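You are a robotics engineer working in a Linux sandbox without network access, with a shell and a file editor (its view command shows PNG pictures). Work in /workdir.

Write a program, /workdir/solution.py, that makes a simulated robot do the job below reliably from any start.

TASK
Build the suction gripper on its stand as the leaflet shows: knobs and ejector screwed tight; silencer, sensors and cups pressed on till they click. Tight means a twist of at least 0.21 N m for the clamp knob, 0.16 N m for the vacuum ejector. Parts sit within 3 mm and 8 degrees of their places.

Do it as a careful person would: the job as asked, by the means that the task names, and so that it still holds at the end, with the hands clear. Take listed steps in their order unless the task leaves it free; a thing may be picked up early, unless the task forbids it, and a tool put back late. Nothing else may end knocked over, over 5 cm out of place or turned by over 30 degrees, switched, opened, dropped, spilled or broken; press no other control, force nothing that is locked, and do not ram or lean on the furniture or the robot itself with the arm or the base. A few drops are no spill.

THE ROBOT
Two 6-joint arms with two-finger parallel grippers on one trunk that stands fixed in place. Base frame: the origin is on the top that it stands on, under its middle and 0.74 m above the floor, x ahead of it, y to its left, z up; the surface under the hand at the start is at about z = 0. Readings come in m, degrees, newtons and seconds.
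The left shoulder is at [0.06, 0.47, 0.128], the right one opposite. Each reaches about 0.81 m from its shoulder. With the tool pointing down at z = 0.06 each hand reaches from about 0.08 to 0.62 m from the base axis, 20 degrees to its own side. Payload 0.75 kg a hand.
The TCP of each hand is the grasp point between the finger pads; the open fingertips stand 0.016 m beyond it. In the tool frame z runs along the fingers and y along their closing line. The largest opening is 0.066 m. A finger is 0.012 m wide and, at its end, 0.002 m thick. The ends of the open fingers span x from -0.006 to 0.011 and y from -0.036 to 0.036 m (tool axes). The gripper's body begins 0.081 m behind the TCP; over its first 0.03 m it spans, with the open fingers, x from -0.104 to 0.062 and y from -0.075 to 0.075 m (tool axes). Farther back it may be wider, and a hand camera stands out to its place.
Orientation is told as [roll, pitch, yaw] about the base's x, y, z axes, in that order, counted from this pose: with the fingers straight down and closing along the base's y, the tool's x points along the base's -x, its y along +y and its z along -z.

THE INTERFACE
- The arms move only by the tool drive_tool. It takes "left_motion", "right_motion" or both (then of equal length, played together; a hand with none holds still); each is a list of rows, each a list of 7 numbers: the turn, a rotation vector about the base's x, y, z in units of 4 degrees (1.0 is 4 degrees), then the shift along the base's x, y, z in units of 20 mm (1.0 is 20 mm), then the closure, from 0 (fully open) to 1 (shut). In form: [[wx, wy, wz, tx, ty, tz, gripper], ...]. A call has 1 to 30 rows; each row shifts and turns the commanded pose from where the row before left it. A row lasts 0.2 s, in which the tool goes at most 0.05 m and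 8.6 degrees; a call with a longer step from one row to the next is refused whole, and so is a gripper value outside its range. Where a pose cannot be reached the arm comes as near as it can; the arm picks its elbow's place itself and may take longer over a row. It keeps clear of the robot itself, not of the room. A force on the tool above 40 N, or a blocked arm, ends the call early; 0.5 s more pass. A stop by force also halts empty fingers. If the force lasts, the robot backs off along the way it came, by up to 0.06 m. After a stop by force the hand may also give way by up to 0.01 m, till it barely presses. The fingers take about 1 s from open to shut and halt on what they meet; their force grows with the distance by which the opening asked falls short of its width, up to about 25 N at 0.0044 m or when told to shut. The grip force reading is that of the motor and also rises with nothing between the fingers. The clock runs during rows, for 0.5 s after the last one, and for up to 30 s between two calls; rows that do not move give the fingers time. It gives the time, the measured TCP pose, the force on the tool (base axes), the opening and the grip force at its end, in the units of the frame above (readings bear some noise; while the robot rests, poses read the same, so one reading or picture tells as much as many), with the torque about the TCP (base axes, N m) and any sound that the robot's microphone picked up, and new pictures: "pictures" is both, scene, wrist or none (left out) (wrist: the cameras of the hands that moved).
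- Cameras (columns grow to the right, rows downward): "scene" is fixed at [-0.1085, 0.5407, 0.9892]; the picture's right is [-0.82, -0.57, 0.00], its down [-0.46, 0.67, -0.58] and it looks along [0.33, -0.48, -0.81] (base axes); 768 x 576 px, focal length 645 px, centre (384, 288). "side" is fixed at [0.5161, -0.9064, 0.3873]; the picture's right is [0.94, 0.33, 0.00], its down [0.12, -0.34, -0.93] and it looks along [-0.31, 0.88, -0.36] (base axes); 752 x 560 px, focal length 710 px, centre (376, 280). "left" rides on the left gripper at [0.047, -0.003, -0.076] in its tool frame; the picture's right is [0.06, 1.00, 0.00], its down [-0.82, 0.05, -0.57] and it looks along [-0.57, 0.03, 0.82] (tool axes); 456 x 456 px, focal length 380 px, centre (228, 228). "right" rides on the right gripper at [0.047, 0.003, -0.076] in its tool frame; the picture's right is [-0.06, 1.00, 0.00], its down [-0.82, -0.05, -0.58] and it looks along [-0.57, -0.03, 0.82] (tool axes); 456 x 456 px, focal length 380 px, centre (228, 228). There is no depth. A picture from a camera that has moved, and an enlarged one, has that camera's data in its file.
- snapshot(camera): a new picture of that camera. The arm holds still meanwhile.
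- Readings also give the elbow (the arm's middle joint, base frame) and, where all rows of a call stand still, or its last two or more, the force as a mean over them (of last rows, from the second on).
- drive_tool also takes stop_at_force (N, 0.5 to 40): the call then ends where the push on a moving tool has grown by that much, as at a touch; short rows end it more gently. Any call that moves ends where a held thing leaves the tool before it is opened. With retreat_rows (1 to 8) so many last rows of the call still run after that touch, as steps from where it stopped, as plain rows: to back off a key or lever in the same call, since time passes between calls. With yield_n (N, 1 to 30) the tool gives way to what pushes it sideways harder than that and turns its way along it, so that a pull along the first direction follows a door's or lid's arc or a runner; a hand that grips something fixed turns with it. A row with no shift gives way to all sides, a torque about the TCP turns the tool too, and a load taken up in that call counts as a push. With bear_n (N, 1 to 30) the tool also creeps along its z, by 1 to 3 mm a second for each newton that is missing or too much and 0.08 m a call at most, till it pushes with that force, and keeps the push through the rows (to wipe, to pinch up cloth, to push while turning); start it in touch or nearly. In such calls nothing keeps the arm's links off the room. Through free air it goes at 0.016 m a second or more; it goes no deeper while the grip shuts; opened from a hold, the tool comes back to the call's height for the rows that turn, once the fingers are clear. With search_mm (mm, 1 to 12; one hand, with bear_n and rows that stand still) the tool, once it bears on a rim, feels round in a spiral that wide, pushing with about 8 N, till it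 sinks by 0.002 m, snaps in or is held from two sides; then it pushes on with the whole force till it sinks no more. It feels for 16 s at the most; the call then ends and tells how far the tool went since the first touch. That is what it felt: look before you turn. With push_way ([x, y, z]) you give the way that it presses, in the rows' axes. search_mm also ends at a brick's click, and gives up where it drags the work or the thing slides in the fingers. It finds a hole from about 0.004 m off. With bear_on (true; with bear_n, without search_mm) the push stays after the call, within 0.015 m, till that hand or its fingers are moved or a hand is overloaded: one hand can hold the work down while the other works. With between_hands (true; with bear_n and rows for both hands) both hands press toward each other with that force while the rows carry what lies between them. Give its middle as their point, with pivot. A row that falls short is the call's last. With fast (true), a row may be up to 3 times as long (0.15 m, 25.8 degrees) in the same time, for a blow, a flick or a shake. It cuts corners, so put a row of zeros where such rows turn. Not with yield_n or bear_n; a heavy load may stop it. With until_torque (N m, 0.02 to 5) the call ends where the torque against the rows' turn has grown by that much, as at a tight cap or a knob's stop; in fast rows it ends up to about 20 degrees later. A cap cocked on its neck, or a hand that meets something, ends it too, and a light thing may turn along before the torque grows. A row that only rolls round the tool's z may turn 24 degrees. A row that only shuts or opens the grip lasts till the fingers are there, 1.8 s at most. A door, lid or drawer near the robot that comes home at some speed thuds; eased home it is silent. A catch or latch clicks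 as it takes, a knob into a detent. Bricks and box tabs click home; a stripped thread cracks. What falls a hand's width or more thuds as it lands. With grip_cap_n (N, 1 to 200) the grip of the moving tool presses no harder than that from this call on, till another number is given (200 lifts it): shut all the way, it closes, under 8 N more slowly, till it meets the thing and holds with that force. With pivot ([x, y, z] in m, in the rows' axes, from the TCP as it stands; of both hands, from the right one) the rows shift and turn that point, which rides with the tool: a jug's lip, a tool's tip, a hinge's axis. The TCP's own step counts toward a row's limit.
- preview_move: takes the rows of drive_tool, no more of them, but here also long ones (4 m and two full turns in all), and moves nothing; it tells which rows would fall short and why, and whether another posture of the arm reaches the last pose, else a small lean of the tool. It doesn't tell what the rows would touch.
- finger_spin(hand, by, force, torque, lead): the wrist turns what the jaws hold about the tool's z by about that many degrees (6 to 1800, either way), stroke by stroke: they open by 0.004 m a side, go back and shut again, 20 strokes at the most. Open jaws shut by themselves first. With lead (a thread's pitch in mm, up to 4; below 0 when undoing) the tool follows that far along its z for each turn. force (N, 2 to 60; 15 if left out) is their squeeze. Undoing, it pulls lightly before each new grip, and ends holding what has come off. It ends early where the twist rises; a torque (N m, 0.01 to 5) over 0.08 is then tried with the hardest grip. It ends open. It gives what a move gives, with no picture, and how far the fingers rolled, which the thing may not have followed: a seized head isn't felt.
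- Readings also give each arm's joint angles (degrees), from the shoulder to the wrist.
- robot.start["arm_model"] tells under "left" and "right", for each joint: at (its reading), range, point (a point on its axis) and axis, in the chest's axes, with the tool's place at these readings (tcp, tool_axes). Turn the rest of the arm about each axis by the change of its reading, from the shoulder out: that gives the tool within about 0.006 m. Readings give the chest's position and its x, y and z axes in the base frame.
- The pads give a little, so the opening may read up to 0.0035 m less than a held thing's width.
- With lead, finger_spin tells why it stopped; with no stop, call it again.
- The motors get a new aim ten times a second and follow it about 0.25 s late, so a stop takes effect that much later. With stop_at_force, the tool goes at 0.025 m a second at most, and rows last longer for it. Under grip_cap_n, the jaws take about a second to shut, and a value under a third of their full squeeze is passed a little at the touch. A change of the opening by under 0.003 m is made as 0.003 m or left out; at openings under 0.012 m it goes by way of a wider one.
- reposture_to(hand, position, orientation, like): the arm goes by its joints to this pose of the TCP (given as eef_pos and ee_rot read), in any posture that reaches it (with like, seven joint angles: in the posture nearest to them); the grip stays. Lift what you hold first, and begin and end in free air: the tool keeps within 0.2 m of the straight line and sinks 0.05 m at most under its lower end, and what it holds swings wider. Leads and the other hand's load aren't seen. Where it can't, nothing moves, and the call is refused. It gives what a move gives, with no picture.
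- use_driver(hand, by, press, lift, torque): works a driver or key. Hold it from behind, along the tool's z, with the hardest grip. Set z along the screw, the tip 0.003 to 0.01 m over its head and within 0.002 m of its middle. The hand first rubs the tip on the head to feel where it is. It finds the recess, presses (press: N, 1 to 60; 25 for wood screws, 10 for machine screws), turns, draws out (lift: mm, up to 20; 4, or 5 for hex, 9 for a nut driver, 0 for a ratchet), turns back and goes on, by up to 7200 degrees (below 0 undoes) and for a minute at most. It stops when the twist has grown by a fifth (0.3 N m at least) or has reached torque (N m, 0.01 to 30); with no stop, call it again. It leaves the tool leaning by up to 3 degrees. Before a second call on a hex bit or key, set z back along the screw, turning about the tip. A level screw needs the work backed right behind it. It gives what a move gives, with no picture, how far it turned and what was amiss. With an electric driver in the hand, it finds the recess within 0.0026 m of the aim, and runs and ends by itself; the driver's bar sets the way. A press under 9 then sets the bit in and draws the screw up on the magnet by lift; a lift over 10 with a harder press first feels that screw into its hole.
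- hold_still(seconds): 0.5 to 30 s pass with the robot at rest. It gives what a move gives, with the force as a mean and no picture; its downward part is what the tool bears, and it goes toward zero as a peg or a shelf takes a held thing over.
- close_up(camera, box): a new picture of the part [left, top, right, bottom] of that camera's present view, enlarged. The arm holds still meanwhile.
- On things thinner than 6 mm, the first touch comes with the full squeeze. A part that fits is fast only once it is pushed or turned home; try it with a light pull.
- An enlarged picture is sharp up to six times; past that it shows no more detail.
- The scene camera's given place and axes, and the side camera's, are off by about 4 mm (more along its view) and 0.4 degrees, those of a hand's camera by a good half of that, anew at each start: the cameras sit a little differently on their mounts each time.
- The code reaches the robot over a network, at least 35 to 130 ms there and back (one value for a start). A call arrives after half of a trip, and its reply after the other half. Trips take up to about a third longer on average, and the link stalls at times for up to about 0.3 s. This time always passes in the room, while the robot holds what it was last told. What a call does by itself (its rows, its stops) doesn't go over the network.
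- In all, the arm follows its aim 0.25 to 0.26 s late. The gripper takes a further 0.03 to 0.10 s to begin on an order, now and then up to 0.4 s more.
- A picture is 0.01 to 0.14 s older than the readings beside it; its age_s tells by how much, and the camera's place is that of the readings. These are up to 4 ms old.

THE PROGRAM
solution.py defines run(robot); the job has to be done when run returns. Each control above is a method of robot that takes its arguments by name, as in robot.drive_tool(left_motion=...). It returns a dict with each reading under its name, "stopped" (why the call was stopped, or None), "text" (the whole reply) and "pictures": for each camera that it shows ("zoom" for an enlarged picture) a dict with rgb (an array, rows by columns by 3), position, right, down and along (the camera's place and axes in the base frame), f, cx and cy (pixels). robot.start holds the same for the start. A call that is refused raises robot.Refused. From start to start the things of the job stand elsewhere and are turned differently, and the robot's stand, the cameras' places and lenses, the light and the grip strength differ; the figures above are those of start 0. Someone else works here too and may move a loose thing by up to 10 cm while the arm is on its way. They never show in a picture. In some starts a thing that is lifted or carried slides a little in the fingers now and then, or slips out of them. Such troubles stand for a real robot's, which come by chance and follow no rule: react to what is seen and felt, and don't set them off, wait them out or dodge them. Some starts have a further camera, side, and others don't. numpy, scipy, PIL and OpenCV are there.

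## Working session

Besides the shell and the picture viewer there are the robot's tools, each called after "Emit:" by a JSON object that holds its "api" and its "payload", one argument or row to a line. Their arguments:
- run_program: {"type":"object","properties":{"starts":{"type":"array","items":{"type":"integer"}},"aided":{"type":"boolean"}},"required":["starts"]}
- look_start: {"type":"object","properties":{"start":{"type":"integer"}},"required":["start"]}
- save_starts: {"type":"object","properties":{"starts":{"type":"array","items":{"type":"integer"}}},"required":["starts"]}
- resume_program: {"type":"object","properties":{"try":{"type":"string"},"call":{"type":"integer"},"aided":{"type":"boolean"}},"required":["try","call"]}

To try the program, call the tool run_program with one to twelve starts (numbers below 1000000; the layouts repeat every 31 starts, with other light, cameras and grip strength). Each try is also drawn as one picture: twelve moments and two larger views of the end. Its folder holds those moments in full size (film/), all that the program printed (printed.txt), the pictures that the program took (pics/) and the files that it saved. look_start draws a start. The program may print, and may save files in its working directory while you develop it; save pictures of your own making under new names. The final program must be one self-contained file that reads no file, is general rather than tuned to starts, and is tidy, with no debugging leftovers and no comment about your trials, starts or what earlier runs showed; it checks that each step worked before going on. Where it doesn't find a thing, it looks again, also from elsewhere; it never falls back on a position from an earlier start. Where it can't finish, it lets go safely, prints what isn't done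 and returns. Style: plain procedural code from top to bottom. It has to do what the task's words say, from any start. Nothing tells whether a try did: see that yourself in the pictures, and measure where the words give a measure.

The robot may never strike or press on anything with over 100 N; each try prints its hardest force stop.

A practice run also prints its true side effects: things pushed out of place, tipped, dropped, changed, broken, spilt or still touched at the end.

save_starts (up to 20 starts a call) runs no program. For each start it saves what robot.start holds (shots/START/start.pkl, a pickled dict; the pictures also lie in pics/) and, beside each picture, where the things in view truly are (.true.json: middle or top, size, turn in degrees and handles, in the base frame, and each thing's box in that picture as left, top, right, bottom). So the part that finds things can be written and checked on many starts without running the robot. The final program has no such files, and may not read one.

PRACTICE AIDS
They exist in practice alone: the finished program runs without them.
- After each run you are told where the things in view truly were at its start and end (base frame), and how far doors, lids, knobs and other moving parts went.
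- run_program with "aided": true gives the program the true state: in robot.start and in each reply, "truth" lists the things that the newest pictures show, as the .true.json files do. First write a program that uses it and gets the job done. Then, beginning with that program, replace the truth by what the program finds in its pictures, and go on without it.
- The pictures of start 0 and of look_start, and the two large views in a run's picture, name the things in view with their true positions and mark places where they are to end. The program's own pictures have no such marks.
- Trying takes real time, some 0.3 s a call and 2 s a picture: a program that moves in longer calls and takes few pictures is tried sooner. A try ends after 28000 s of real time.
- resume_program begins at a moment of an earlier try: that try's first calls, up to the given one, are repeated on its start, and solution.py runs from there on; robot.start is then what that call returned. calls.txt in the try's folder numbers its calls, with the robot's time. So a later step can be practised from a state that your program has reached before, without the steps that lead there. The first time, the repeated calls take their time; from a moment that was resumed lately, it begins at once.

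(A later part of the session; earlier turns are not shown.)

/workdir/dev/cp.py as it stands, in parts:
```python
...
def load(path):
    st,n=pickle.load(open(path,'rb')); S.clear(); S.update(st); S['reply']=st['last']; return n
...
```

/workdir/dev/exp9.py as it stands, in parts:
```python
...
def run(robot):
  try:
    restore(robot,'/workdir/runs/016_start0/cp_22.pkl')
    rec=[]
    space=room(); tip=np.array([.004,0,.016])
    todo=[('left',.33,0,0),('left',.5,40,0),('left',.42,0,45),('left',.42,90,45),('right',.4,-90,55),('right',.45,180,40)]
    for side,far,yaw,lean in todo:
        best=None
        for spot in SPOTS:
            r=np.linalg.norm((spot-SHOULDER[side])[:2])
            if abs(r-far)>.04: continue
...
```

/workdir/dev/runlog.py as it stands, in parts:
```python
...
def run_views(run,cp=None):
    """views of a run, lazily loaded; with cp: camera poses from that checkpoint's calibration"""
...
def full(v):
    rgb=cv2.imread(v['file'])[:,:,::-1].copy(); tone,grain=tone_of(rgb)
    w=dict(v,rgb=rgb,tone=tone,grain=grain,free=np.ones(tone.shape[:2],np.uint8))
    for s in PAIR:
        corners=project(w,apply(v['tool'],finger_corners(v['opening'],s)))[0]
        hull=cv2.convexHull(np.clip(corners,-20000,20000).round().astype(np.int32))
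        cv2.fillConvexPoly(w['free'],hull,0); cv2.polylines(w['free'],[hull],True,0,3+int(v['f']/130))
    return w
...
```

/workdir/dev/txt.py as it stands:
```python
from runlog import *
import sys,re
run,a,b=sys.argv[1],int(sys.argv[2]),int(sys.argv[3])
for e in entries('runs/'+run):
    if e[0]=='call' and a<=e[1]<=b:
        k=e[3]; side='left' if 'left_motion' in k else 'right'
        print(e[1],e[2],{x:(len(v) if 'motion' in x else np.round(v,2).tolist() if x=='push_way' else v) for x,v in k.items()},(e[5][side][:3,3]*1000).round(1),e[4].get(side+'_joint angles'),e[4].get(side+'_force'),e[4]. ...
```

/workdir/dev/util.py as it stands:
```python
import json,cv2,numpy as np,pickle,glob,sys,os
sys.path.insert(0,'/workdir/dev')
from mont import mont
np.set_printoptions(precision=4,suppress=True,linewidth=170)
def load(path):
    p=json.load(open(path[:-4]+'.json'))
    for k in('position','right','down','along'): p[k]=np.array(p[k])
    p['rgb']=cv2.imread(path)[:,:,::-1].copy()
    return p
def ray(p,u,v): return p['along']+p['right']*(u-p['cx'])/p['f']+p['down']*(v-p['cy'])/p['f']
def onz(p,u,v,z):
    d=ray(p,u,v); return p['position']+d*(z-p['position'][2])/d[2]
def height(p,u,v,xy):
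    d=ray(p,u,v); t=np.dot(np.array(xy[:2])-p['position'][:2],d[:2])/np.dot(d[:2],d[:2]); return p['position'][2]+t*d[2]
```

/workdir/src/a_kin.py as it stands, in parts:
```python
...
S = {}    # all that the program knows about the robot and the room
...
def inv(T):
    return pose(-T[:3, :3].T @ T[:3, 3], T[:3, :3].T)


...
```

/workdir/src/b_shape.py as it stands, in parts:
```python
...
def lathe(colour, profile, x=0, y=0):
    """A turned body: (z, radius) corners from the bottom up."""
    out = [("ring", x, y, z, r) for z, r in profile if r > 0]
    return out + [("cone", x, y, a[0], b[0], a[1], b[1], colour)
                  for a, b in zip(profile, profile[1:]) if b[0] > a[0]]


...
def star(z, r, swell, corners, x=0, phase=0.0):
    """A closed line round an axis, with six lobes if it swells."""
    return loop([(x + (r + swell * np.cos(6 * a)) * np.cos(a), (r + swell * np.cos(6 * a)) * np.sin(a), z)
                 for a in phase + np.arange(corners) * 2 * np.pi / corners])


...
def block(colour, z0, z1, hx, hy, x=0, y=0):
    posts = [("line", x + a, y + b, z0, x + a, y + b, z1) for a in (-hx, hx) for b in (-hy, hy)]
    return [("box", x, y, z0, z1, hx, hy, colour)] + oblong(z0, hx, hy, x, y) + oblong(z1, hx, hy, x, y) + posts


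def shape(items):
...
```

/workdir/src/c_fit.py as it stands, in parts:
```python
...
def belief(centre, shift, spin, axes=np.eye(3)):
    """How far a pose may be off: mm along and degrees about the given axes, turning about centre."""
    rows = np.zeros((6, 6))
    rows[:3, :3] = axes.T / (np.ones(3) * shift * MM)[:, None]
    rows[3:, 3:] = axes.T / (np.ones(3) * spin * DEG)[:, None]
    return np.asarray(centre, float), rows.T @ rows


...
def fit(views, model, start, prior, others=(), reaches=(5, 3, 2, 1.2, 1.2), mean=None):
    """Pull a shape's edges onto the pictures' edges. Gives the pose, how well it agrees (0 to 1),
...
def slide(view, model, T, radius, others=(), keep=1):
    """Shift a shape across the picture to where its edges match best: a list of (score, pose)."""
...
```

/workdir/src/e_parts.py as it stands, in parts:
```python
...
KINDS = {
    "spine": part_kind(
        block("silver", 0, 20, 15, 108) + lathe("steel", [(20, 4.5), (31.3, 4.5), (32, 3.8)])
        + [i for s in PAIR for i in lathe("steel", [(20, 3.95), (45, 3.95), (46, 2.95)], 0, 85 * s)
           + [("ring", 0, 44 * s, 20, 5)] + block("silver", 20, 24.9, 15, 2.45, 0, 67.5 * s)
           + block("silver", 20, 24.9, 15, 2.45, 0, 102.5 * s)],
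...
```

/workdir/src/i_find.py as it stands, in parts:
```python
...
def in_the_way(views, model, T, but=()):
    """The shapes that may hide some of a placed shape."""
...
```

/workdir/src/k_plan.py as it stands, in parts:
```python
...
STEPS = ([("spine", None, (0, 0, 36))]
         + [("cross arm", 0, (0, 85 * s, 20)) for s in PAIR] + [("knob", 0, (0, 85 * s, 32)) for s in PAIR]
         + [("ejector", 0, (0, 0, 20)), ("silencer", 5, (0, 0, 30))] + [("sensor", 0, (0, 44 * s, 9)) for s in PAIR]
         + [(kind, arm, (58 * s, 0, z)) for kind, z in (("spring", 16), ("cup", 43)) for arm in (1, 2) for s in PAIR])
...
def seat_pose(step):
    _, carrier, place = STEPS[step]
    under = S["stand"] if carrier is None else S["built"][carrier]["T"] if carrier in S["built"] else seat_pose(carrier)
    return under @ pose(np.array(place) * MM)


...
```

```bash
cd /workdir; cat src/c_fit.py src/j_survey.py; cat dev/show.py; sed -n '1,108p' src/b_shape.py | grep -A1 -E "^def "
```

```text
# ---------------------------------------------------------------- fitting shapes to pictures

def project(view, P):
    """Pixels (as array indices) and depths of points."""
    Q = (np.atleast_2d(P) - view["T"][:3, 3]) @ view["T"][:3, :3]
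    depth = np.maximum(Q[:, 2], 1e-3)
    return Q[:, :2] / depth[:, None] * view["f"] + view["c"], depth


def sight(view, px):
    """The line of sight through pixels, scaled to unit depth."""
    px = (np.atleast_2d(px) - view["c"]) / view["f"]
    return np.c_[px, np.ones(len(px))] @ view["T"][:3, :3].T


def on_level(view, px, z):
    way = sight(view, px)
    return view["T"][:3, 3] + way * ((z - view["T"][2, 3]) / np.minimum(way[:, 2], -1e-3))[:, None]


def in_sight(view, px, margin=3):
    h, w = view["free"].shape
    ok = (px[:, 0] > margin) & (px[:, 0] < w - 1 - margin) & (px[:, 1] > margin) & (px[:, 1] < h - 1 - margin)
    ok[ok] = view["free"][px[ok, 1].round().astype(int), px[ok, 0].round().astype(int)] > 0
    return ok


def seen_edges(view, model, T, others=(), gap=5):
    """Visible edge samples of a shape at pose T, about gap pixels apart, in the shape's frame."""
    eye = apply(inv(T), view["T"][:3, 3])
    P, along = outline(model, eye, gap * np.linalg.norm(eye) / view["f"])
    keep = in_sight(view, project(view, apply(T, P))[0])
    P, along = P[keep], along[keep]
    keep = ~hidden(model, eye, P)
    for other, place in others:
        back = inv(place)
        keep[keep] = ~hidden(other, apply(back, view["T"][:3, 3]), apply(back @ T, P[keep]), 0.7 * MM)
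    return P[keep], along[keep]


def edge_normals(view, T, P, along):
    px = project(view, apply(T, P))[0]
    way = project(view, apply(T, P + 1e-4 * along))[0] - px
    way /= np.maximum(np.linalg.norm(way, axis=1, keepdims=True), 1e-9)
    return px, np.c_[-way[:, 1], way[:, 0]]


def find_edges(view, px, normal, reach):
    """For each sample the likeliest picture edge along its normal: offset and strength (0 to 1)."""
    half = int(np.ceil(2.2 * reach)) + 2
    s = np.arange(-half, half + 1, dtype=np.float32)
    profile = 0
    for aside in (-1.3, 0, 1.3):
        x = px[:, :1] + aside * normal[:, 1:] + s * normal[:, :1]
        y = px[:, 1:] - aside * normal[:, :1] + s * normal[:, 1:]
        profile = profile + cv2.remap(view["tone"], x.astype(np.float32), y.astype(np.float32), cv2.INTER_LINEAR,
                                      borderMode=cv2.BORDER_REPLICATE)
    slope = np.sqrt((((profile[:, 2:] - profile[:, :-2]) / 6) ** 2).sum(2))
    mid = slope[:, 1:-1]
    strength = np.clip((mid - view["grain"]) / (mid + 6), 0, 1) * ((mid >= slope[:, :-2]) & (mid > slope[:, 2:]))
    best = np.argmax(strength ** 2 * np.exp(-0.5 * (s[2:-2] / reach) ** 2), axis=1)
    row = np.arange(len(px))
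    a, b, c = slope[row, best], slope[row, best + 1], slope[row, best + 2]
    return s[2:-2][best] + np.clip(0.5 * (a - c) / np.minimum(a - 2 * b + c, -1e-6), -0.5, 0.5), strength[row, best]


def belief(centre, shift, spin, axes=np.eye(3)):
    """How far a pose may be off: mm along and degrees about the given axes, turning about centre."""
    rows = np.zeros((6, 6))
    rows[:3, :3] = axes.T / (np.ones(3) * shift * MM)[:, None]
    rows[3:, 3:] = axes.T / (np.ones(3) * spin * DEG)[:, None]
    return np.asarray(centre, float), rows.T @ rows


def nudged(T, centre, x):
    R = turn(x[3:])
    return pose(centre + x[:3] + R @ (T[:3, 3] - centre), R @ T[:3, :3])


def fit(views, model, start, prior, others=(), reaches=(5, 3, 2, 1.2, 1.2), mean=None):
    """Pull a shape's edges onto the pictures' edges. Gives the pose, how well it agrees (0 to 1),
    the number of samples and the information matrix."""
    centre, info = prior
    mean = start if mean is None else mean
    R = start[:3, :3] @ mean[:3, :3].T
    x = np.r_[start[:3, 3] - centre - R @ (mean[:3, 3] - centre), rotvec(R)]
    T, agree, count, H = start, 0, 0, info
    for reach in reaches:
        found = []
        for view in views:
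            P, along = seen_edges(view, model, T, others)
            if len(P) > 3:
                px, normal = edge_normals(view, T, P, along)
                offset, strength = find_edges(view, px, normal, reach)
                found.append((view, P, px + offset[:, None] * normal, normal, strength))
        if not found:
            return T, 0, 0, info
        for _ in range(3):
            H, g, good = info.copy(), -info @ x, []
            for view, P, target, normal, strength in found:
                W = apply(T, P)
                px, depth = project(view, W)
                miss = ((target - px) * normal).sum(1)
                slope = np.c_[normal * view["f"], -((px - view["c"]) * normal).sum(1)] / depth[:, None]
                slope = slope @ view["T"][:3, :3].T
                J = np.c_[slope, np.cross(W - centre - x[:3], slope)]
                weight = strength / (1 + (miss / (0.6 * reach)) ** 2) ** 2 / (0.5 + 0.5 * reach) ** 2
                H += J.T @ (J * weight[:, None])
                g += J.T @ (weight * miss)
                good.append(np.minimum(2 * strength, 1) * np.exp(-0.5 * (miss / 1.0) ** 2))
            x = x + np.linalg.solve(H, g)
            T = nudged(mean, centre, x)
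        good = np.concatenate(good)
        agree, count = good.mean(), len(good)
    return T, agree, count, H


def edge_maps(view):
    """Blurred edge strength in eight directions, at half size."""
    if "maps" not in view:
        small = cv2.pyrDown(view["tone"])
        gx, gy = cv2.Sobel(small, -1, 1, 0, scale=0.125), cv2.Sobel(small, -1, 0, 1, scale=0.125)
        xx, xy, yy = (gx * gx).sum(2), (gx * gy).sum(2), (gy * gy).sum(2)
        size, angle = np.sqrt(xx + yy), 0.5 * np.arctan2(2 * xy, xx - yy)
        size = np.clip((size - view["grain"]) / (size + 8), 0, 1) * (view["free"][::2, ::2] > 0)
        view["maps"] = np.array([cv2.GaussianBlur(size * (np.cos(angle - k * np.pi / 8) ** 8 - 0.2), (0, 0), 0.8)
                                 for k in range(8)], np.float32)
    return view["maps"]


def slide(view, model, T, radius, others=(), keep=1):
    """Shift a shape across the picture to where its edges match best: a list of (score, pose)."""
    P, along = seen_edges(view, model, T, others, gap=8)
    if len(P) < 8:
        return []
    pick = np.linspace(0, len(P) - 1, min(len(P), 260)).astype(int)
    px, normal = edge_normals(view, T, P[pick], along[pick])
    r = int(radius / 2) + 1
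    maps = np.pad(edge_maps(view), ((0, 0), (r, r), (r, r)))
    score = np.zeros((2 * r + 1, 2 * r + 1), np.float32)
    way = np.round(np.arctan2(normal[:, 1], normal[:, 0]) * 8 / np.pi).astype(int) % 8
    for (u, v), k in zip(np.round(px / 2).astype(int), way):
        score += maps[k, v:v + 2 * r + 1, u:u + 2 * r + 1]
    middle = apply(T, P.mean(0))
    at, depth = project(view, middle)
    out = []
    for _ in range(keep):
        v, u = np.unravel_index(score.argmax(), score.shape)
        step = (sight(view, at + [2 * (u - r), 2 * (v - r)]) - sight(view, at))[0] * depth[0]
        out.append((score[v, u] / len(px), shifted(T, step)))
        cv2.circle(score, (int(u), int(v)), 4, -1e3, -1)
    return out


def tone_of(rgb):
    """Brightness and two colour differences, and the grain of their gradients."""
    tone = cv2.transform(rgb.astype(np.float32), np.array([[0.3, 0.5, 0.2], [0.8, -0.8, 0], [0.4, 0.4, -0.8]]))
    tone = cv2.GaussianBlur(tone, (0, 0), 0.6)
    return tone, 0.6 * float(np.median(np.linalg.norm(tone[::3, 2::3] - tone[::3, :-2:3], axis=2))) + 0.3


# ---------------------------------------------------------------- looking round

CELLS = np.array([(x, y, 0.02) for x in np.arange(-0.07, 0.63, 0.025) for y in np.arange(-0.6, 0.63, 0.025)])


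def cells_shown(view, usable):
    """Which cells of the bench a camera shows from near enough and steeply enough."""
    way = CELLS - view["T"][:3, 3]
    far = np.linalg.norm(way, axis=1)
    return in_sight(dict(free=usable), project(view, CELLS)[0], 24) & (far < 0.44) & (-way[:, 2] > 0.6 * far)


def take_in(view):
    """Use a hand camera's view for the calibration, the list of parts and the record of what has been seen."""
    sight_fixtures(view)
    if sum(s[0] == view["side"] for s in S["sightings"]) >= 3:
        detect(view)
        shown = cells_shown(view, cv2.erode(view["bench"].astype(np.uint8), np.ones((25, 25), np.uint8)))
        shown[shown] = ~hidden(STAND, apply(inv(S["stand"]), view["T"][:3, 3]), apply(inv(S["stand"]), CELLS[shown]))
        S["unseen"][shown] = 0


def calibrate_arm(side):
    """Look at the stand from several sides until the arm's true pose is known."""
    toward = np.arctan2(*(S["stand"][:3, 3] - SHOULDER[side])[1::-1])
    out = 1 if side == "left" else -1
    for turned, tilt, far in ((0, 0, 0.28), (60, -0.3, 0.24), (120, 0.2, 0.22), (40, 0.5, 0.2), (-20, 0.5, 0.2),
                              (-70, 0.2, 0.22), (-110, -0.3, 0.24), (-40, -0.3, 0.2)):
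        yaws = toward + (turned * out + np.array([0, 15, -15, 30, -30])) * DEG
        view = look(side, apply(S["stand"], [0, 0.03 * out, 0.02]), (far, far + 0.04, far - 0.03), yaws,
                    (tilt, tilt + 0.2, tilt - 0.2))
        if view:
            S["lens"][side] = {"f": view["f"], "c": view["c"], "free": cv2.erode(view["free"], np.ones((31, 31), np.uint8))}
            find_fingers(side, dict(view, cx=view["c"][0] + 0.5, cy=view["c"][1] + 0.5))
            take_in(view)
    if sum(s[0] == side for s in S["sightings"]) < 3:
        raise RuntimeError("the %s hand's camera does not find the stand" % side)


def vantage_points(side, far):
    """Tool poses that look down on the bench, each with its joint angles and the cells that it shows."""
    out = []
    for x in np.arange(0.02, 0.6, 0.11):
        for y in np.arange(-0.55, 0.6, 0.11):
            for yaw in np.arange(0, 360, 45) * DEG:
                for tilt in (-0.5, -0.2):
                    T = tool_pose((0, 0, 0), yaw, tilt)
                    camera = T @ S["mount"][side]
                    T[:3, 3] = np.array([x, y, 0]) - far * camera[:3, 2] - camera[:3, 3]
                    q = reach(side, T, 8 * DEG)
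                    if q is not None:
                        lens = dict(S["lens"][side], T=T @ S["mount"][side])
                        out.append((side, T, q, cells_shown(lens, lens["free"])))
    return out


def search(sides, done, far=0.34):
    """Look over the cells not yet seen, the most telling view first, until done() or nothing is left."""
    points = [point for side in sides for point in vantage_points(side, far)]
    while points and not done():
        gains = [S["unseen"] @ shown / (1 + abs(q - S["q"][side]).max() + 2 * (side != S["busy"]))
                 for side, _, q, shown in points]
        side, T, q, shown = points.pop(int(np.argmax(gains)))
        if max(gains) < 0.8:
            return
        if path_gap(room(), side, [q], OPEN) > 0.02:
            S["unseen"][shown] *= 0.25
            take_in(view_from(side, T))


def all_found():
    return all(sum(p["kind"] == kind and p["merit"] > SURE for p in S["parts"]) >= K["count"]
               for kind, K in KINDS.items())


def first_look():
    """Find the fixtures, calibrate both arms on the stand and list the parts."""
    for side in SIDES:
        park(side)
    find_fixtures()
    space = solids(furniture())
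    S["open_cells"] = np.array([distance(space, cell[None]) > 0.008 for cell in CELLS], float)
    for side, half in (("right", CELLS[:, 1] < 0), ("left", CELLS[:, 1] >= 0)):
        S["unseen"] = S["open_cells"] * half
        calibrate_arm(side)
        search([side], all_found)
    S["unseen"] = S["open_cells"].copy()
    search(SIDES, all_found, 0.28)
from runlog import *
import sys
def overlay(run,n,scale=2):
    out=[]; V=run_views(run)
    for i,v in enumerate(V):
        if v['n'] in n:
            w=full(v); parts=v['parts']
            items=[(STAND,v['fx']['stand'],(0,255,255))]+[(KINDS[p['kind']]['model'],p['T'],(255,0,255)) for p in parts]
            im=draw(w,items,scale); cv2.putText(im,'%d'%v['n'],(4,20),0,.7,(0,255,0),2); out.append(im)
    return out
if __name__=='__main__':
    ims=overlay(sys.argv[1],list(map(int,sys.argv[3:])),float(sys.argv[2])); c=int(1900//ims[0].shape[1])
    c=min(c,len(ims)); ims+=[0*ims[0]]*(-len(ims)%c); cv2.imwrite('tmp/a.png',np.vstack([np.hstack(ims[i:i+c]) for i in range(0,len(ims),c)]))
def lathe(colour, profile, x=0, y=0):
    """A turned body: (z, radius) corners from the bottom up."""
--
def rod(colour, z0, z1, r, x=0, y=0):
    return lathe(colour, [(z0, r), (z1, r)], x, y)
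--
def loop(corners):
    return [("line", *a, *b) for a, b in zip(corners, corners[1:] + corners[:1])]
--
def star(z, r, swell, corners, x=0, phase=0.0):
    """A closed line round an axis, with six lobes if it swells."""
--
def oblong(z, hx, hy, x=0, y=0):
    return loop([(x - hx, y - hy, z), (x + hx, y - hy, z), (x + hx, y + hy, z), (x - hx, y + hy, z)])
--
def block(colour, z0, z1, hx, hy, x=0, y=0):
    posts = [("line", x + a, y + b, z0, x + a, y + b, z1) for a in (-hx, hx) for b in (-hy, hy)]
--
def shape(items):
    model = {}
--
def spread(lengths, step, least):
    """Sample evenly along several edges: each sample's edge and its fraction along it."""
--
def outline(model, eye, step):
    """Points and tangents on all edges and contours of a shape, as seen from the eye."""
--
def slab(origin, way, low, high):
    with np.errstate(divide="ignore", invalid="ignore"):
--
def hidden(model, eye, P, grow=-0.1 * MM):
    """Which points the shape hides from the eye."""
```

```bash
cd /workdir; python3 - <<'E'
import sys; sys.path.insert(0,'dev')
from runlog import *
V=run_views('runs/016_start0')
ims=[]
for n in (724,726,728,730,732,734,736,737,795,797,801,802):
    for v in V:
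        if v['n']==n:
            im=cv2.resize(cv2.imread(v['file']),(456,456)); cv2.putText(im,str(n),(4,20),0,.7,(0,255,0),2); ims.append(im); break
ims+=[0*ims[0]]*(-len(ims)%4)
cv2.imwrite('tmp/a.png',np.vstack([np.hstack(ims[i:i+4]) for i in range(0,len(ims),4)]))
E
```

```text
(no output)
```

View /workdir/tmp/a.png

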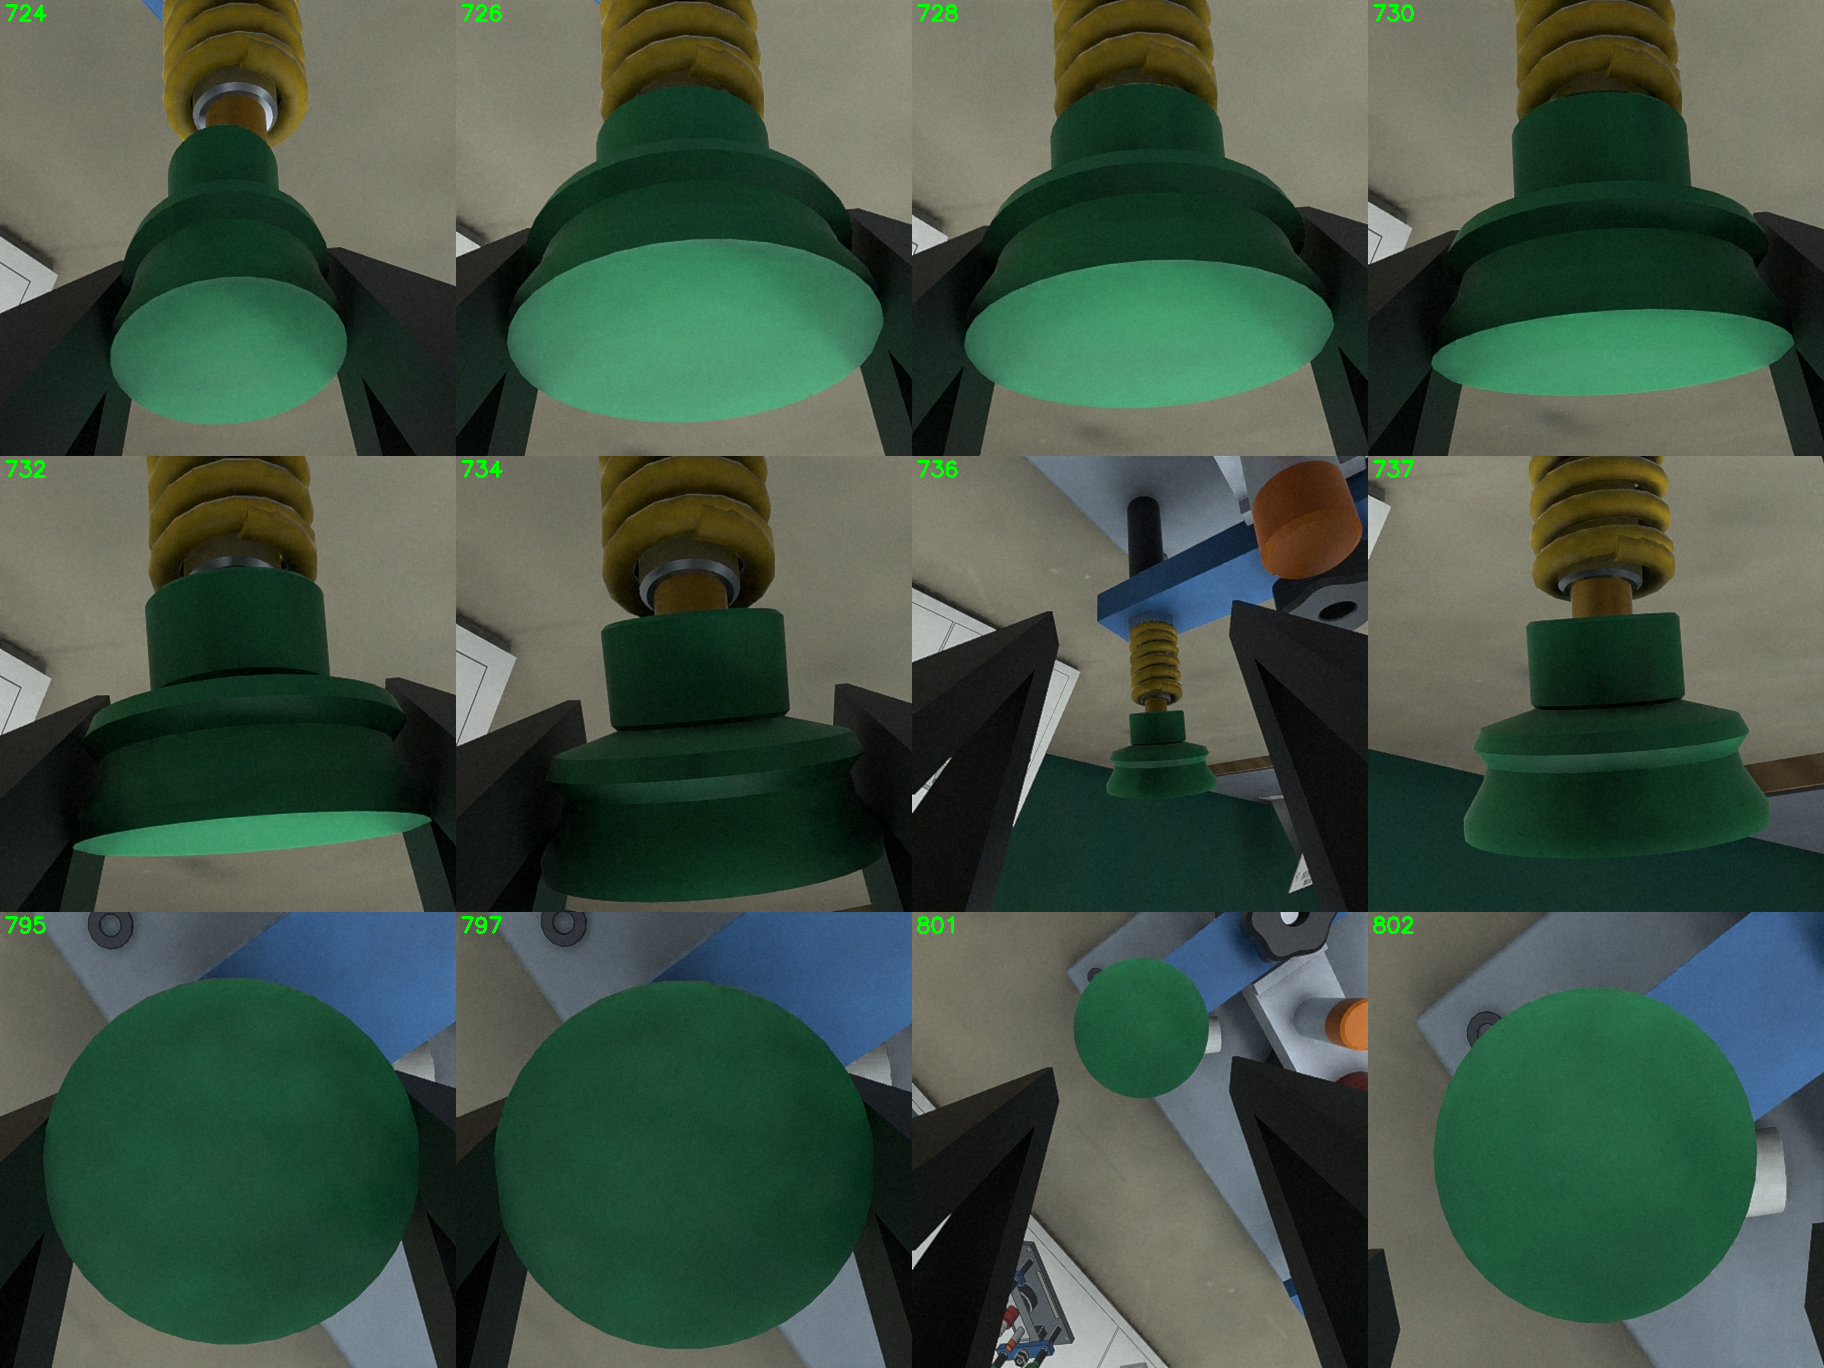

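```bash
cd /workdir; python3 dev/txt.py 016_start4 445 453 | cut -c1-520; grep -E "^ *(4[6-9][0-9]|50[0-1]) " runs/016_start0/notes.txt | sed -E 's/(left|right) joints allow.*//' | cut -c1-130 | head -70
```

```text
445 drive_tool {'right_motion': 8, 'bear_n': 30, 'push_way': [0.01, -0.01, -1.0], 'pictures': 'wrist'} [266.2 158.1  67.8] [86.3, 58.7, 0.0, 47.6, -68.9, 67.2, -79.6] [-4.3, -16.6, 23.5] 0.0152 heard: snap
446 close_up {'camera': 'right', 'box': [123, 86, 302, 265]} [266.2 158.1  67.8] None None None 2.55 times; it has an f, cx and cy of its own
447 drive_tool {'right_motion': 1} [267.1 160.7  65.2] [86.1, 58.9, 0.0, 47.7, -69.2, 66.2, -79.4] [-0.8, -4.5, 19.8] 0.0218 
448 drive_tool {'right_motion': 7, 'pictures': 'wrist'} [206.3 136.2  45.1] [91.9, 54.8, 0.0, 58.1, -66.9, 69.7, -73.8] [1.1, 8.5, -2.2] 0.0215 
449 close_up {'camera': 'right', 'box': [0, 0, 328, 328]} [206.3 136.2  45.1] None None None 1.39 times; it has an f, cx and cy of its own
450 drive_tool {'right_motion': 1} [202.3 136.6  45.3] [92.3, 54.7, 0.0, 58.2, -66.7, 69.8, -73.8] [-0.5, 6.5, -2.8] 0.0215 
451 drive_tool {'right_motion': 7, 'pictures': 'wrist'} [201.6 134.8  44.9] [92.4, 54.6, 0.0, 58.5, -66.7, 70.1, -73.3] [-0.2, 10.3, -1.1] 0.0215 right hand out of reach, approached as far as the arm can: row 2 (row 2: the arm would meet the robot's body; short by 0.01 m and 0.0 degrees)
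452 drive_tool {'right_motion': 1} [201.6 134.4  44.9] [92.4, 54.5, 0.0, 58.6, -66.7, 70.1, -73.3] [0.7, 8.3, -2.5] 0.0215 
453 drive_tool {'right_motion': 6, 'pictures': 'wrist'} [201.6 134.4  45. ] [92.4, 54.5, 0.0, 58.7, -66.7, 70.1, -73.3] [-0.6, 8.2, -2.2] 0.0215 right hand out of reach, approached as far as the arm can: row 1 (row 1: the arm would meet the robot's body; short by 0.012 m and 0.0 degrees)
 461  787.0 inspect sensor 0.931 [0.01, -0.48, 0.83] [-0.08, -0.16, -0.0] (np.float64(1.0), np.float64(0.5714285714285714))
 461  787.0 checkpoint
 461  787.0 === STEP 9 spring cpu 29.404
 461  787.0 plan spring left 0 0.009 1.16 False
 464  799.2 examine spring [383.26, 9.02, 13.73] 0.38 merit 0.838 agree 0.606 moved [-0.43, 0.69, 0.72]
 465  801.0 closer 0.785 [0.16, 0.0, 0.01] (np.float64(1.0), np.float64(0.9375))
 469  804.6 grasp miss [-0.34, -0.24, -0.46] [1.6, -1.2, 1.9]
 470  805.8 gripped 15.9 24.8 [0.14, -1.31, 2.07]
 471  807.2 feel spring agree 0.782 shift [1.44, 0.01, -0.62] turn [0.31, -1.01, 0.0]
 473  809.2 feel spring agree 0.671 shift [0.37, -0.14, -0.8] turn [-0.41, -0.48, -0.01]
 473  809.2 seat 0.293 501 [0.0, 0.0, 0.0] [0.0, 0.0, 0.0]
 476  812.1 feel spring agree 0.655 shift [0.13, -0.03, -0.24] turn [-0.09, -0.02, -0.0]
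 476  812.1 seat 0.24 410 [0.0, 0.0, 0.0] [0.0, 0.0, 0.0]
 477  813.0 at 3.5 [0.7, 1.22, 37.6] 0.15
 478  813.7 at 2.0 [0.69, 1.12, 36.8] 0.151
 479  814.4 at 1.5 [-0.0, 0.55, 36.22] 0.25
 480  815.2 at 1.0 [-0.0, 0.55, 36.12] 0.25
 481  815.9 at 1.0 [0.37, 0.12, 35.97] 0.148
 482  819.7 pushed 6 [0.86, -0.16, 34.83] [0.3, 0.9, 5.0] 
 483  819.7 feel spring agree 0.589 shift [0.29, 0.06, -0.24] turn [0.32, 3.6, -0.01]
 483  819.7 seat 0.618 360 [0.13, 1.53, -0.33] [-0.26, 0.27, 0.86]
 483  819.7 seen [0.12, -1.11, 35.44] 3.54
 484  824.4 STOPPED drive_tool stopped in row 2 (left hand): it sank and bears again, or is held from two sides; the commanded pos
 484  824.4 pushed 6 [-0.21, 0.28, 20.78] [-1.8, 0.9, 0.1] 
 485  824.4 feel spring agree 0.53 shift [1.13, -0.05, -1.77] turn [0.13, 2.24, -0.01]
 485  824.4 seat 0.375 267 [0.0, 0.0, 0.0] [0.0, 0.0, 0.0]
 485  824.4 seen [-0.78, 3.12, 22.29] 5.398
 486  834.9 STOPPED drive_tool stopped in row 2 (left hand): it sank and bears again, or is held from two sides; the commanded pos
 486  834.9 pushed 6 [-0.93, 3.38, 4.07] [1.4, -0.3, 4.0] 
 487  834.9 feel spring agree 0.591 shift [-0.38, 0.1, 1.05] turn [-0.02, -5.65, 0.02]
 487  834.9 seat 0.277 235 [0.0, 0.0, 0.0] [0.0, 0.0, 0.0]
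 487  834.9 seen [-0.31, 2.54, 2.76] 1.069
 490  838.2 feel spring agree 0.683 shift [0.09, -0.1, -0.36] turn [-0.54, -0.46, -0.03]
 490  838.2 seat 0.331 478 [0.0, 0.0, 0.0] [0.0, 0.0, 0.0]
 493  840.8 feel spring agree 0.668 shift [0.08, -0.01, -0.09] turn [-0.02, -0.03, -0.0]
 493  840.8 seat 0.614 428 [0.02, 1.34, -0.35] [-0.17, 0.16, 0.88]
 494  841.9 at 3.5 [0.16, 0.13, 37.52] 0.221
 495  845.7 pushed 6 [0.18, 0.43, 23.55] [-0.9, 1.3, 2.7] 
 496  845.7 feel spring agree 0.533 shift [0.58, 0.02, -0.89] turn [0.87, 4.22, -0.03]
 496  845.7 seat 0.346 287 [0.0, 0.0, 0.0] [0.0, 0.0, 0.0]
 496  845.7 seen [-0.39, 2.78, 24.26] 4.166
 497  853.3 STOPPED drive_tool stopped in row 2 (left hand): it sank and bears again, or is held from two sides; the commanded pos
 497  853.3 pushed 6 [-0.71, 3.32, 3.47] [-2.3, 3.1, -1.3] 
 498  853.3 feel spring agree 0.552 shift [-0.58, 0.15, 1.48] turn [-0.11, -2.83, 0.04]
 498  853.3 seat 0.206 238 [0.0, 0.0, 0.0] [0.0, 0.0, 0.0]
 498  853.3 seen [-0.15, 2.63, 1.84] 1.517
 498  853.3 checkpoint
 501  856.4 inspect spring 0.451 [0.91, -0.24, -4.06] [-0.16, 0.22, 0.0] (np.float64(0.6875), np.float64(0.9545454545454546))
 501  856.4 checkpoint
 501  856.4 === STEP 10 spring cpu 32.153
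 501  856.4 plan spring right -20 0.009 1.71 False
```

```bash
cd /workdir; python3 dev/show.py runs/016_start0 1.3 472 473 475 476 482 483 487 500 501
```

```text
(no output)
```

View /workdir/tmp/a.png

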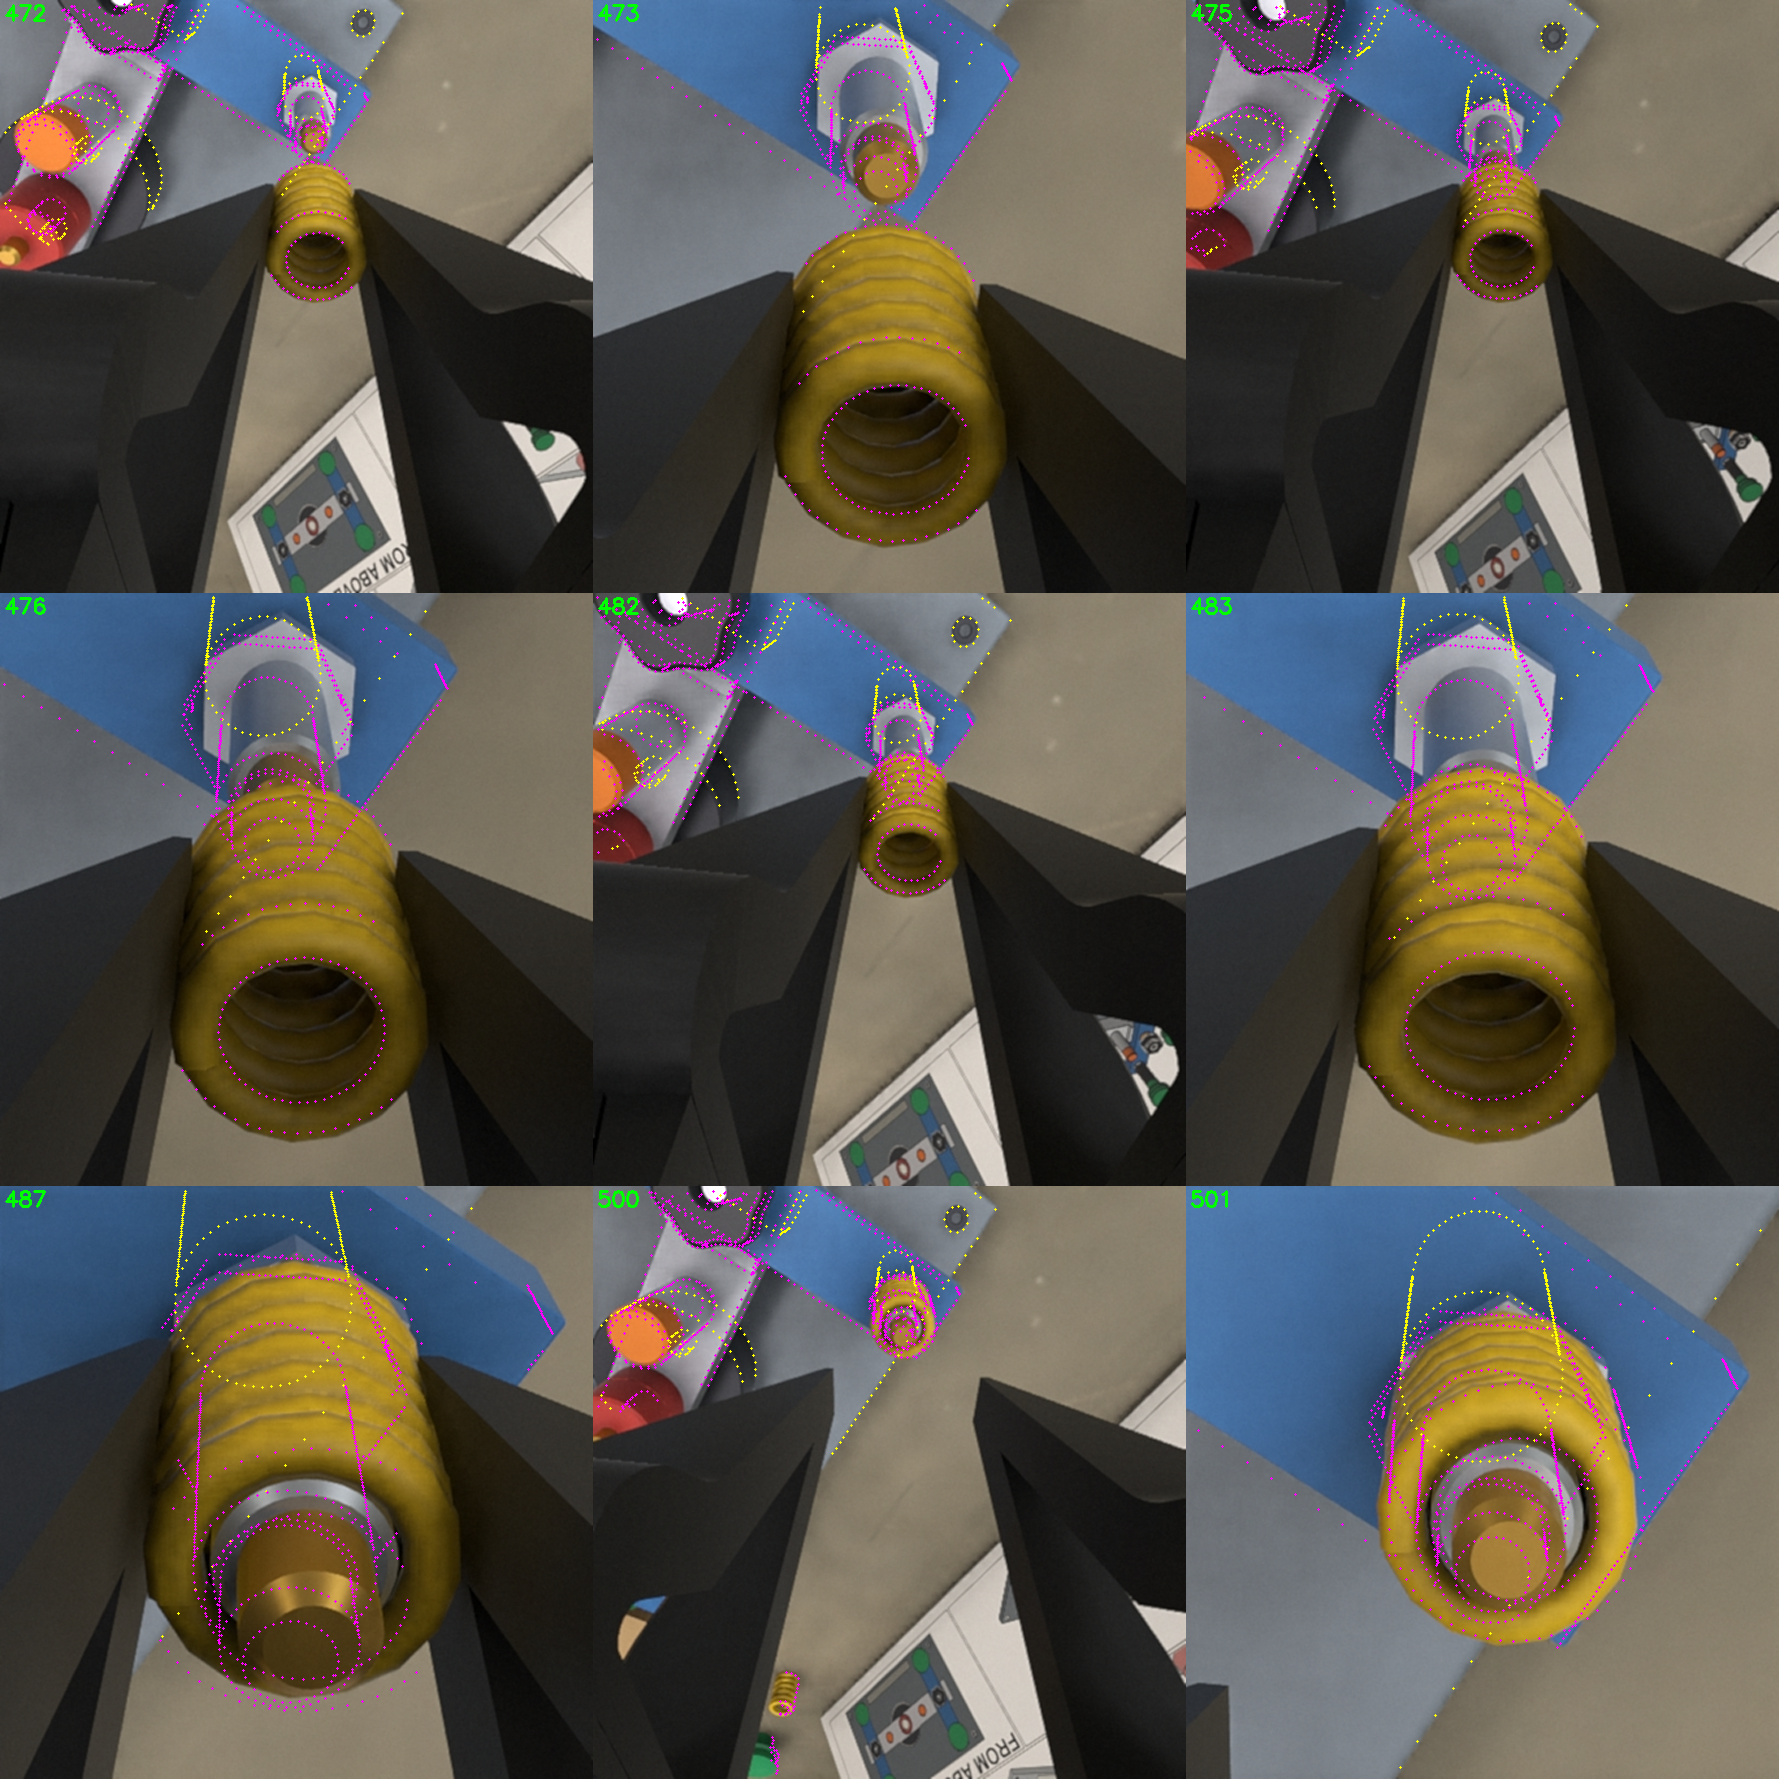

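```bash
cd /workdir; cat dev/cp.py; cat > dev/seat1.py <<'E'
from runlog import *
import sys
def setup(run,v):
    cps=sorted(int(f.split('_')[-1][:-4]) for f in glob.glob(run+'/cp_*.pkl'))
    st=pickle.load(open(run+'/cp_%d.pkl'%[c for c in cps if c<=v['n']][-1],'rb'))[0]; S.update(st); S['parts']=v['parts']
if __name__=='__main__':
  for run in sys.argv[1:]:
    run='runs/'+run; V=run_views(run)
    steps=[(int(l.split()[0]),int(l.split()[4])) for l in open(run+'/notes.txt') if '=== STEP' in l]
    seats=[int(l.split()[0]) for l in open(run+'/notes.txt') if ' seat ' in l[:20]]
    for n in seats:
        step=[s for c,s in steps if c<n][-1]
        if step<9: continue
        vs=[v for v in V if v['n'] in (n-1,n)]
        if len(vs)<2: continue
        setup(run,vs[0]); views=[full(v) for v in vs]
        T=S['built'][STEPS[step][1]]['T']; seat=seat_pose(step); out=[]
        things=[t for t in in_the_way(views,KINDS['cross arm']['model'],T) if abs(t[1]-T).max()>1e-6]
        for phase in (np.pi/6,0,None):
            model=shape(block("blue", 0, 12, 73, 13) + [("ring", 0, 0, 12, 4.45)]
              + [i for x in (-58, 58) for i in lathe("steel", [(16, 4.95), (41.9, 4.95), (43, 3.85)], x)
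              + lathe("brass", [(43, 3.5), (49.7, 3.5), (51, 2.35)], x) + [("cone", x, 0, 12, 16, 8.2, 8.2, "steel")]
              + ([] if phase is None else star(12, 9.4, 0, 6, x, phase) + star(16, 9.4, 0, 6, x, phase))])
            prior=belief(seat[:3,3],(1.5,1.5,.5),(.3,.3,1.))
            starts=[T]+[s for _,s in slide(views[0],model,T,10,things)]
            rough,a0=max((fit(views[:1],model,s,prior,things,mean=T) for s in starts),key=lambda f:f[1])[:2]
            f,a,c,_=fit(views,model,rough,prior,things,reaches=(5,3,2,1.5,1.5),mean=T)
            out.append('%.2f %.2f %s'%(a0,a,(((f@inv(T)@seat)[:3,3]-seat[:3,3])*1000).round(1)))
        print(n,step,' | '.join(out))
E
python3 dev/seat1.py 016_start0 016_start24 | awk 'NR%2==1' | head -70
```

```text
from runlog import *
import sys
def note(*a): pass
def load(path):
    st,n=pickle.load(open(path,'rb')); S.clear(); S.update(st); S['reply']=st['last']; return n
def show(p): return p and '%s%+d/%d%s(%.1f)'%(p['side'][0],round(p['hold'][0]/DEG),p['hold'][2]*1000,'>%d,%d,t%d'%(*(p['spot'][:2,3]*100),tilt_of(p['spot'])/DEG) if 'spot' in p else '',p['cost'])
def parts():
    for p in S['parts']: print(p['kind'],(middle(p)*1000).round(),round(tilt_of(p['T'])/DEG),round(p['merit'],2),p['seated'])
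473 9 0.69 0.67 [-0.1  2.1  0.1] | 0.75 0.70 [ 0.   2.  -0.2] | 0.76 0.79 [-0.1  2.1  0. ]
483 9 0.73 0.63 [ 0.1  1.5 -0.3] | 0.79 0.65 [ 0.5  1.3 -0.6] | 0.86 0.85 [ 0.1  1.5 -0.3]
487 9 0.79 0.67 [0.2 1.1 0.1] | 0.79 0.67 [0.2 1.1 0.1] | 0.79 0.67 [0.2 1.1 0.1]
493 9 0.69 0.63 [ 0.   1.4 -0.3] | 0.75 0.66 [ 0.1  1.3 -0.7] | 0.79 0.81 [-0.   1.4 -0.3]
498 9 0.80 0.67 [0.2 1.5 0.1] | 0.80 0.67 [0.2 1.5 0.1] | 0.80 0.67 [0.2 1.5 0.1]
519 10 0.81 0.72 [ 0.6 -0.8  0.1] | 0.85 0.75 [ 0.6 -0.8 -0. ] | 0.91 0.87 [ 0.6 -0.8  0.1]
525 10 0.71 0.57 [ 0.7 -0.3 -0.2] | 0.74 0.62 [ 0.7  0.  -0.3] | 0.80 0.78 [ 0.7 -0.4 -0.2]
530 10 0.80 0.75 [ 0.6 -0.5 -0. ] | 0.83 0.79 [ 0.6 -0.5 -0.2] | 0.84 0.82 [ 0.6 -0.5 -0.1]
537 10 0.78 0.68 [ 0.6 -0.5 -0.1] | 0.83 0.71 [ 0.7 -0.5 -0.2] | 0.89 0.83 [ 0.6 -0.5 -0.1]
541 10 0.73 0.60 [-1.5 -2.7 -0.1] | 0.75 0.65 [-1.5 -2.3 -0.3] | 0.83 0.79 [-1.5 -2.7 -0.1]
547 10 0.79 0.70 [-1.3 -2.2  0.1] | 0.83 0.73 [-1.3 -2.1 -0. ] | 0.87 0.81 [-1.3 -2.2  0.1]
556 10 0.73 0.63 [-0.9 -1.4  0.1] | 0.79 0.65 [-0.8 -1.  -0.1] | 0.85 0.84 [-0.9 -1.4  0. ]
577 10 0.83 0.76 [-1.5 -2.4 -0.1] | 0.88 0.78 [-1.5 -2.5 -0.1] | 0.92 0.88 [-1.5 -2.4 -0. ]
587 10 0.69 0.60 [-1.7 -2.4 -0.1] | 0.70 0.60 [-1.7 -2.4 -0.1] | 0.75 0.67 [-1.7 -2.4 -0.1]
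591 10 0.65 0.55 [-0.7 -2.1  0.2] | 0.65 0.53 [-0.7 -2.1  0.2] | 0.71 0.64 [-0.7 -2.1  0.2]
608 11 0.71 0.63 [ 1.5  1.3 -0.4] | 0.76 0.65 [ 1.5  1.4 -0.5] | 0.80 0.78 [ 1.5  1.3 -0.4]
613 11 0.77 0.68 [ 1.1  1.5 -0. ] | 0.76 0.68 [ 1.1  1.5 -0. ] | 0.76 0.69 [ 1.1  1.5 -0. ]
690 12 0.00 0.29 [-0.3 -0.3 -0. ] | 0.00 0.24 [0.3 0.2 0. ] | 0.00 0.00 [-0.  0.  0.]
697 12 0.00 0.00 [-0.  0. -0.] | 0.00 0.00 [-0.  0. -0.] | 0.00 0.00 [-0.  0.  0.]
714 13 0.79 0.76 [-1.2  2.4  0.2] | 0.79 0.76 [-1.2  2.4  0.2] | 0.79 0.76 [-1.2  2.4  0.2]
724 13 0.67 0.63 [-1.1  2.2  0.3] | 0.62 0.59 [-1.   2.2  0.2] | 0.68 0.62 [-1.   2.2  0.2]
728 13 0.60 0.63 [-0.7  1.7  0.1] | 0.64 0.63 [-0.5  1.6  0.1] | 0.70 0.68 [-0.5  1.4  0.1]
732 13 0.64 0.64 [-0.6  1.9  0.2] | 0.67 0.68 [-0.5  1.8  0.2] | 0.77 0.77 [-0.6  1.9  0.2]
747 14 0.78 0.79 [-1.  -2.  -0.1] | 0.83 0.81 [-1.1 -2.1  0. ] | 0.90 0.90 [-1.1 -2.  -0.1]
757 14 0.77 0.79 [-1.1 -1.8 -0.1] | 0.77 0.80 [-1.1 -1.8 -0.1] | 0.88 0.90 [-1.1 -1.8 -0.2]
761 14 0.75 0.77 [-0.2 -0.7 -0.3] | 0.76 0.78 [-0.2 -0.7 -0.2] | 0.87 0.88 [-0.2 -0.7 -0.3]
765 14 0.71 0.74 [ 0.  -0.6 -0.1] | 0.73 0.75 [ 0.  -0.6 -0.1] | 0.84 0.86 [ 0.  -0.6 -0.1]
781 15 0.85 0.80 [-0.   0.9 -0.1] | 0.85 0.80 [-0.   0.9 -0.1] | 0.85 0.80 [-0.   0.9 -0.1]
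791 15 0.74 0.71 [-0.   1.  -0.2] | 0.74 0.71 [-0.   1.  -0.2] | 0.74 0.71 [-0.   1.  -0.2]
795 15 0.69 0.71 [-0.   1.  -0.1] | 0.69 0.71 [-0.   1.  -0.1] | 0.69 0.71 [-0.   1.  -0.1]
799 15 0.62 0.64 [-0.   1.  -0.2] | 0.62 0.64 [-0.   1.  -0.2] | 0.62 0.64 [-0.   1.  -0.2]
815 16 0.68 0.74 [-0.2 -0.9 -0.2] | 0.68 0.74 [-0.2 -0.9 -0.2] | 0.68 0.74 [-0.2 -0.9 -0.2]
824 16 0.81 0.80 [-0.4 -0.6 -0.2] | 0.81 0.80 [-0.4 -0.6 -0.2] | 0.81 0.80 [-0.4 -0.6 -0.2]
828 16 0.84 0.80 [-0.1 -0.7 -0.1] | 0.84 0.80 [-0.1 -0.7 -0.1] | 0.84 0.80 [-0.1 -0.7 -0.1]
832 16 0.60 0.55 [ 1.8 -0.5 -0. ] | 0.64 0.60 [ 1.1 -0.5 -0. ] | 0.68 0.64 [-0.  -0.5 -0.1]Traceback (most recent call last):
  File "/workdir/dev/seat1.py", line 10, in <module>
    seats=[int(l.split()[0]) for l in open(run+'/notes.txt') if ' seat ' in l[:20]]
           ~~~^^^^^^^^^^^^^^
ValueError: invalid literal for int() with base 10: 'seat'
```

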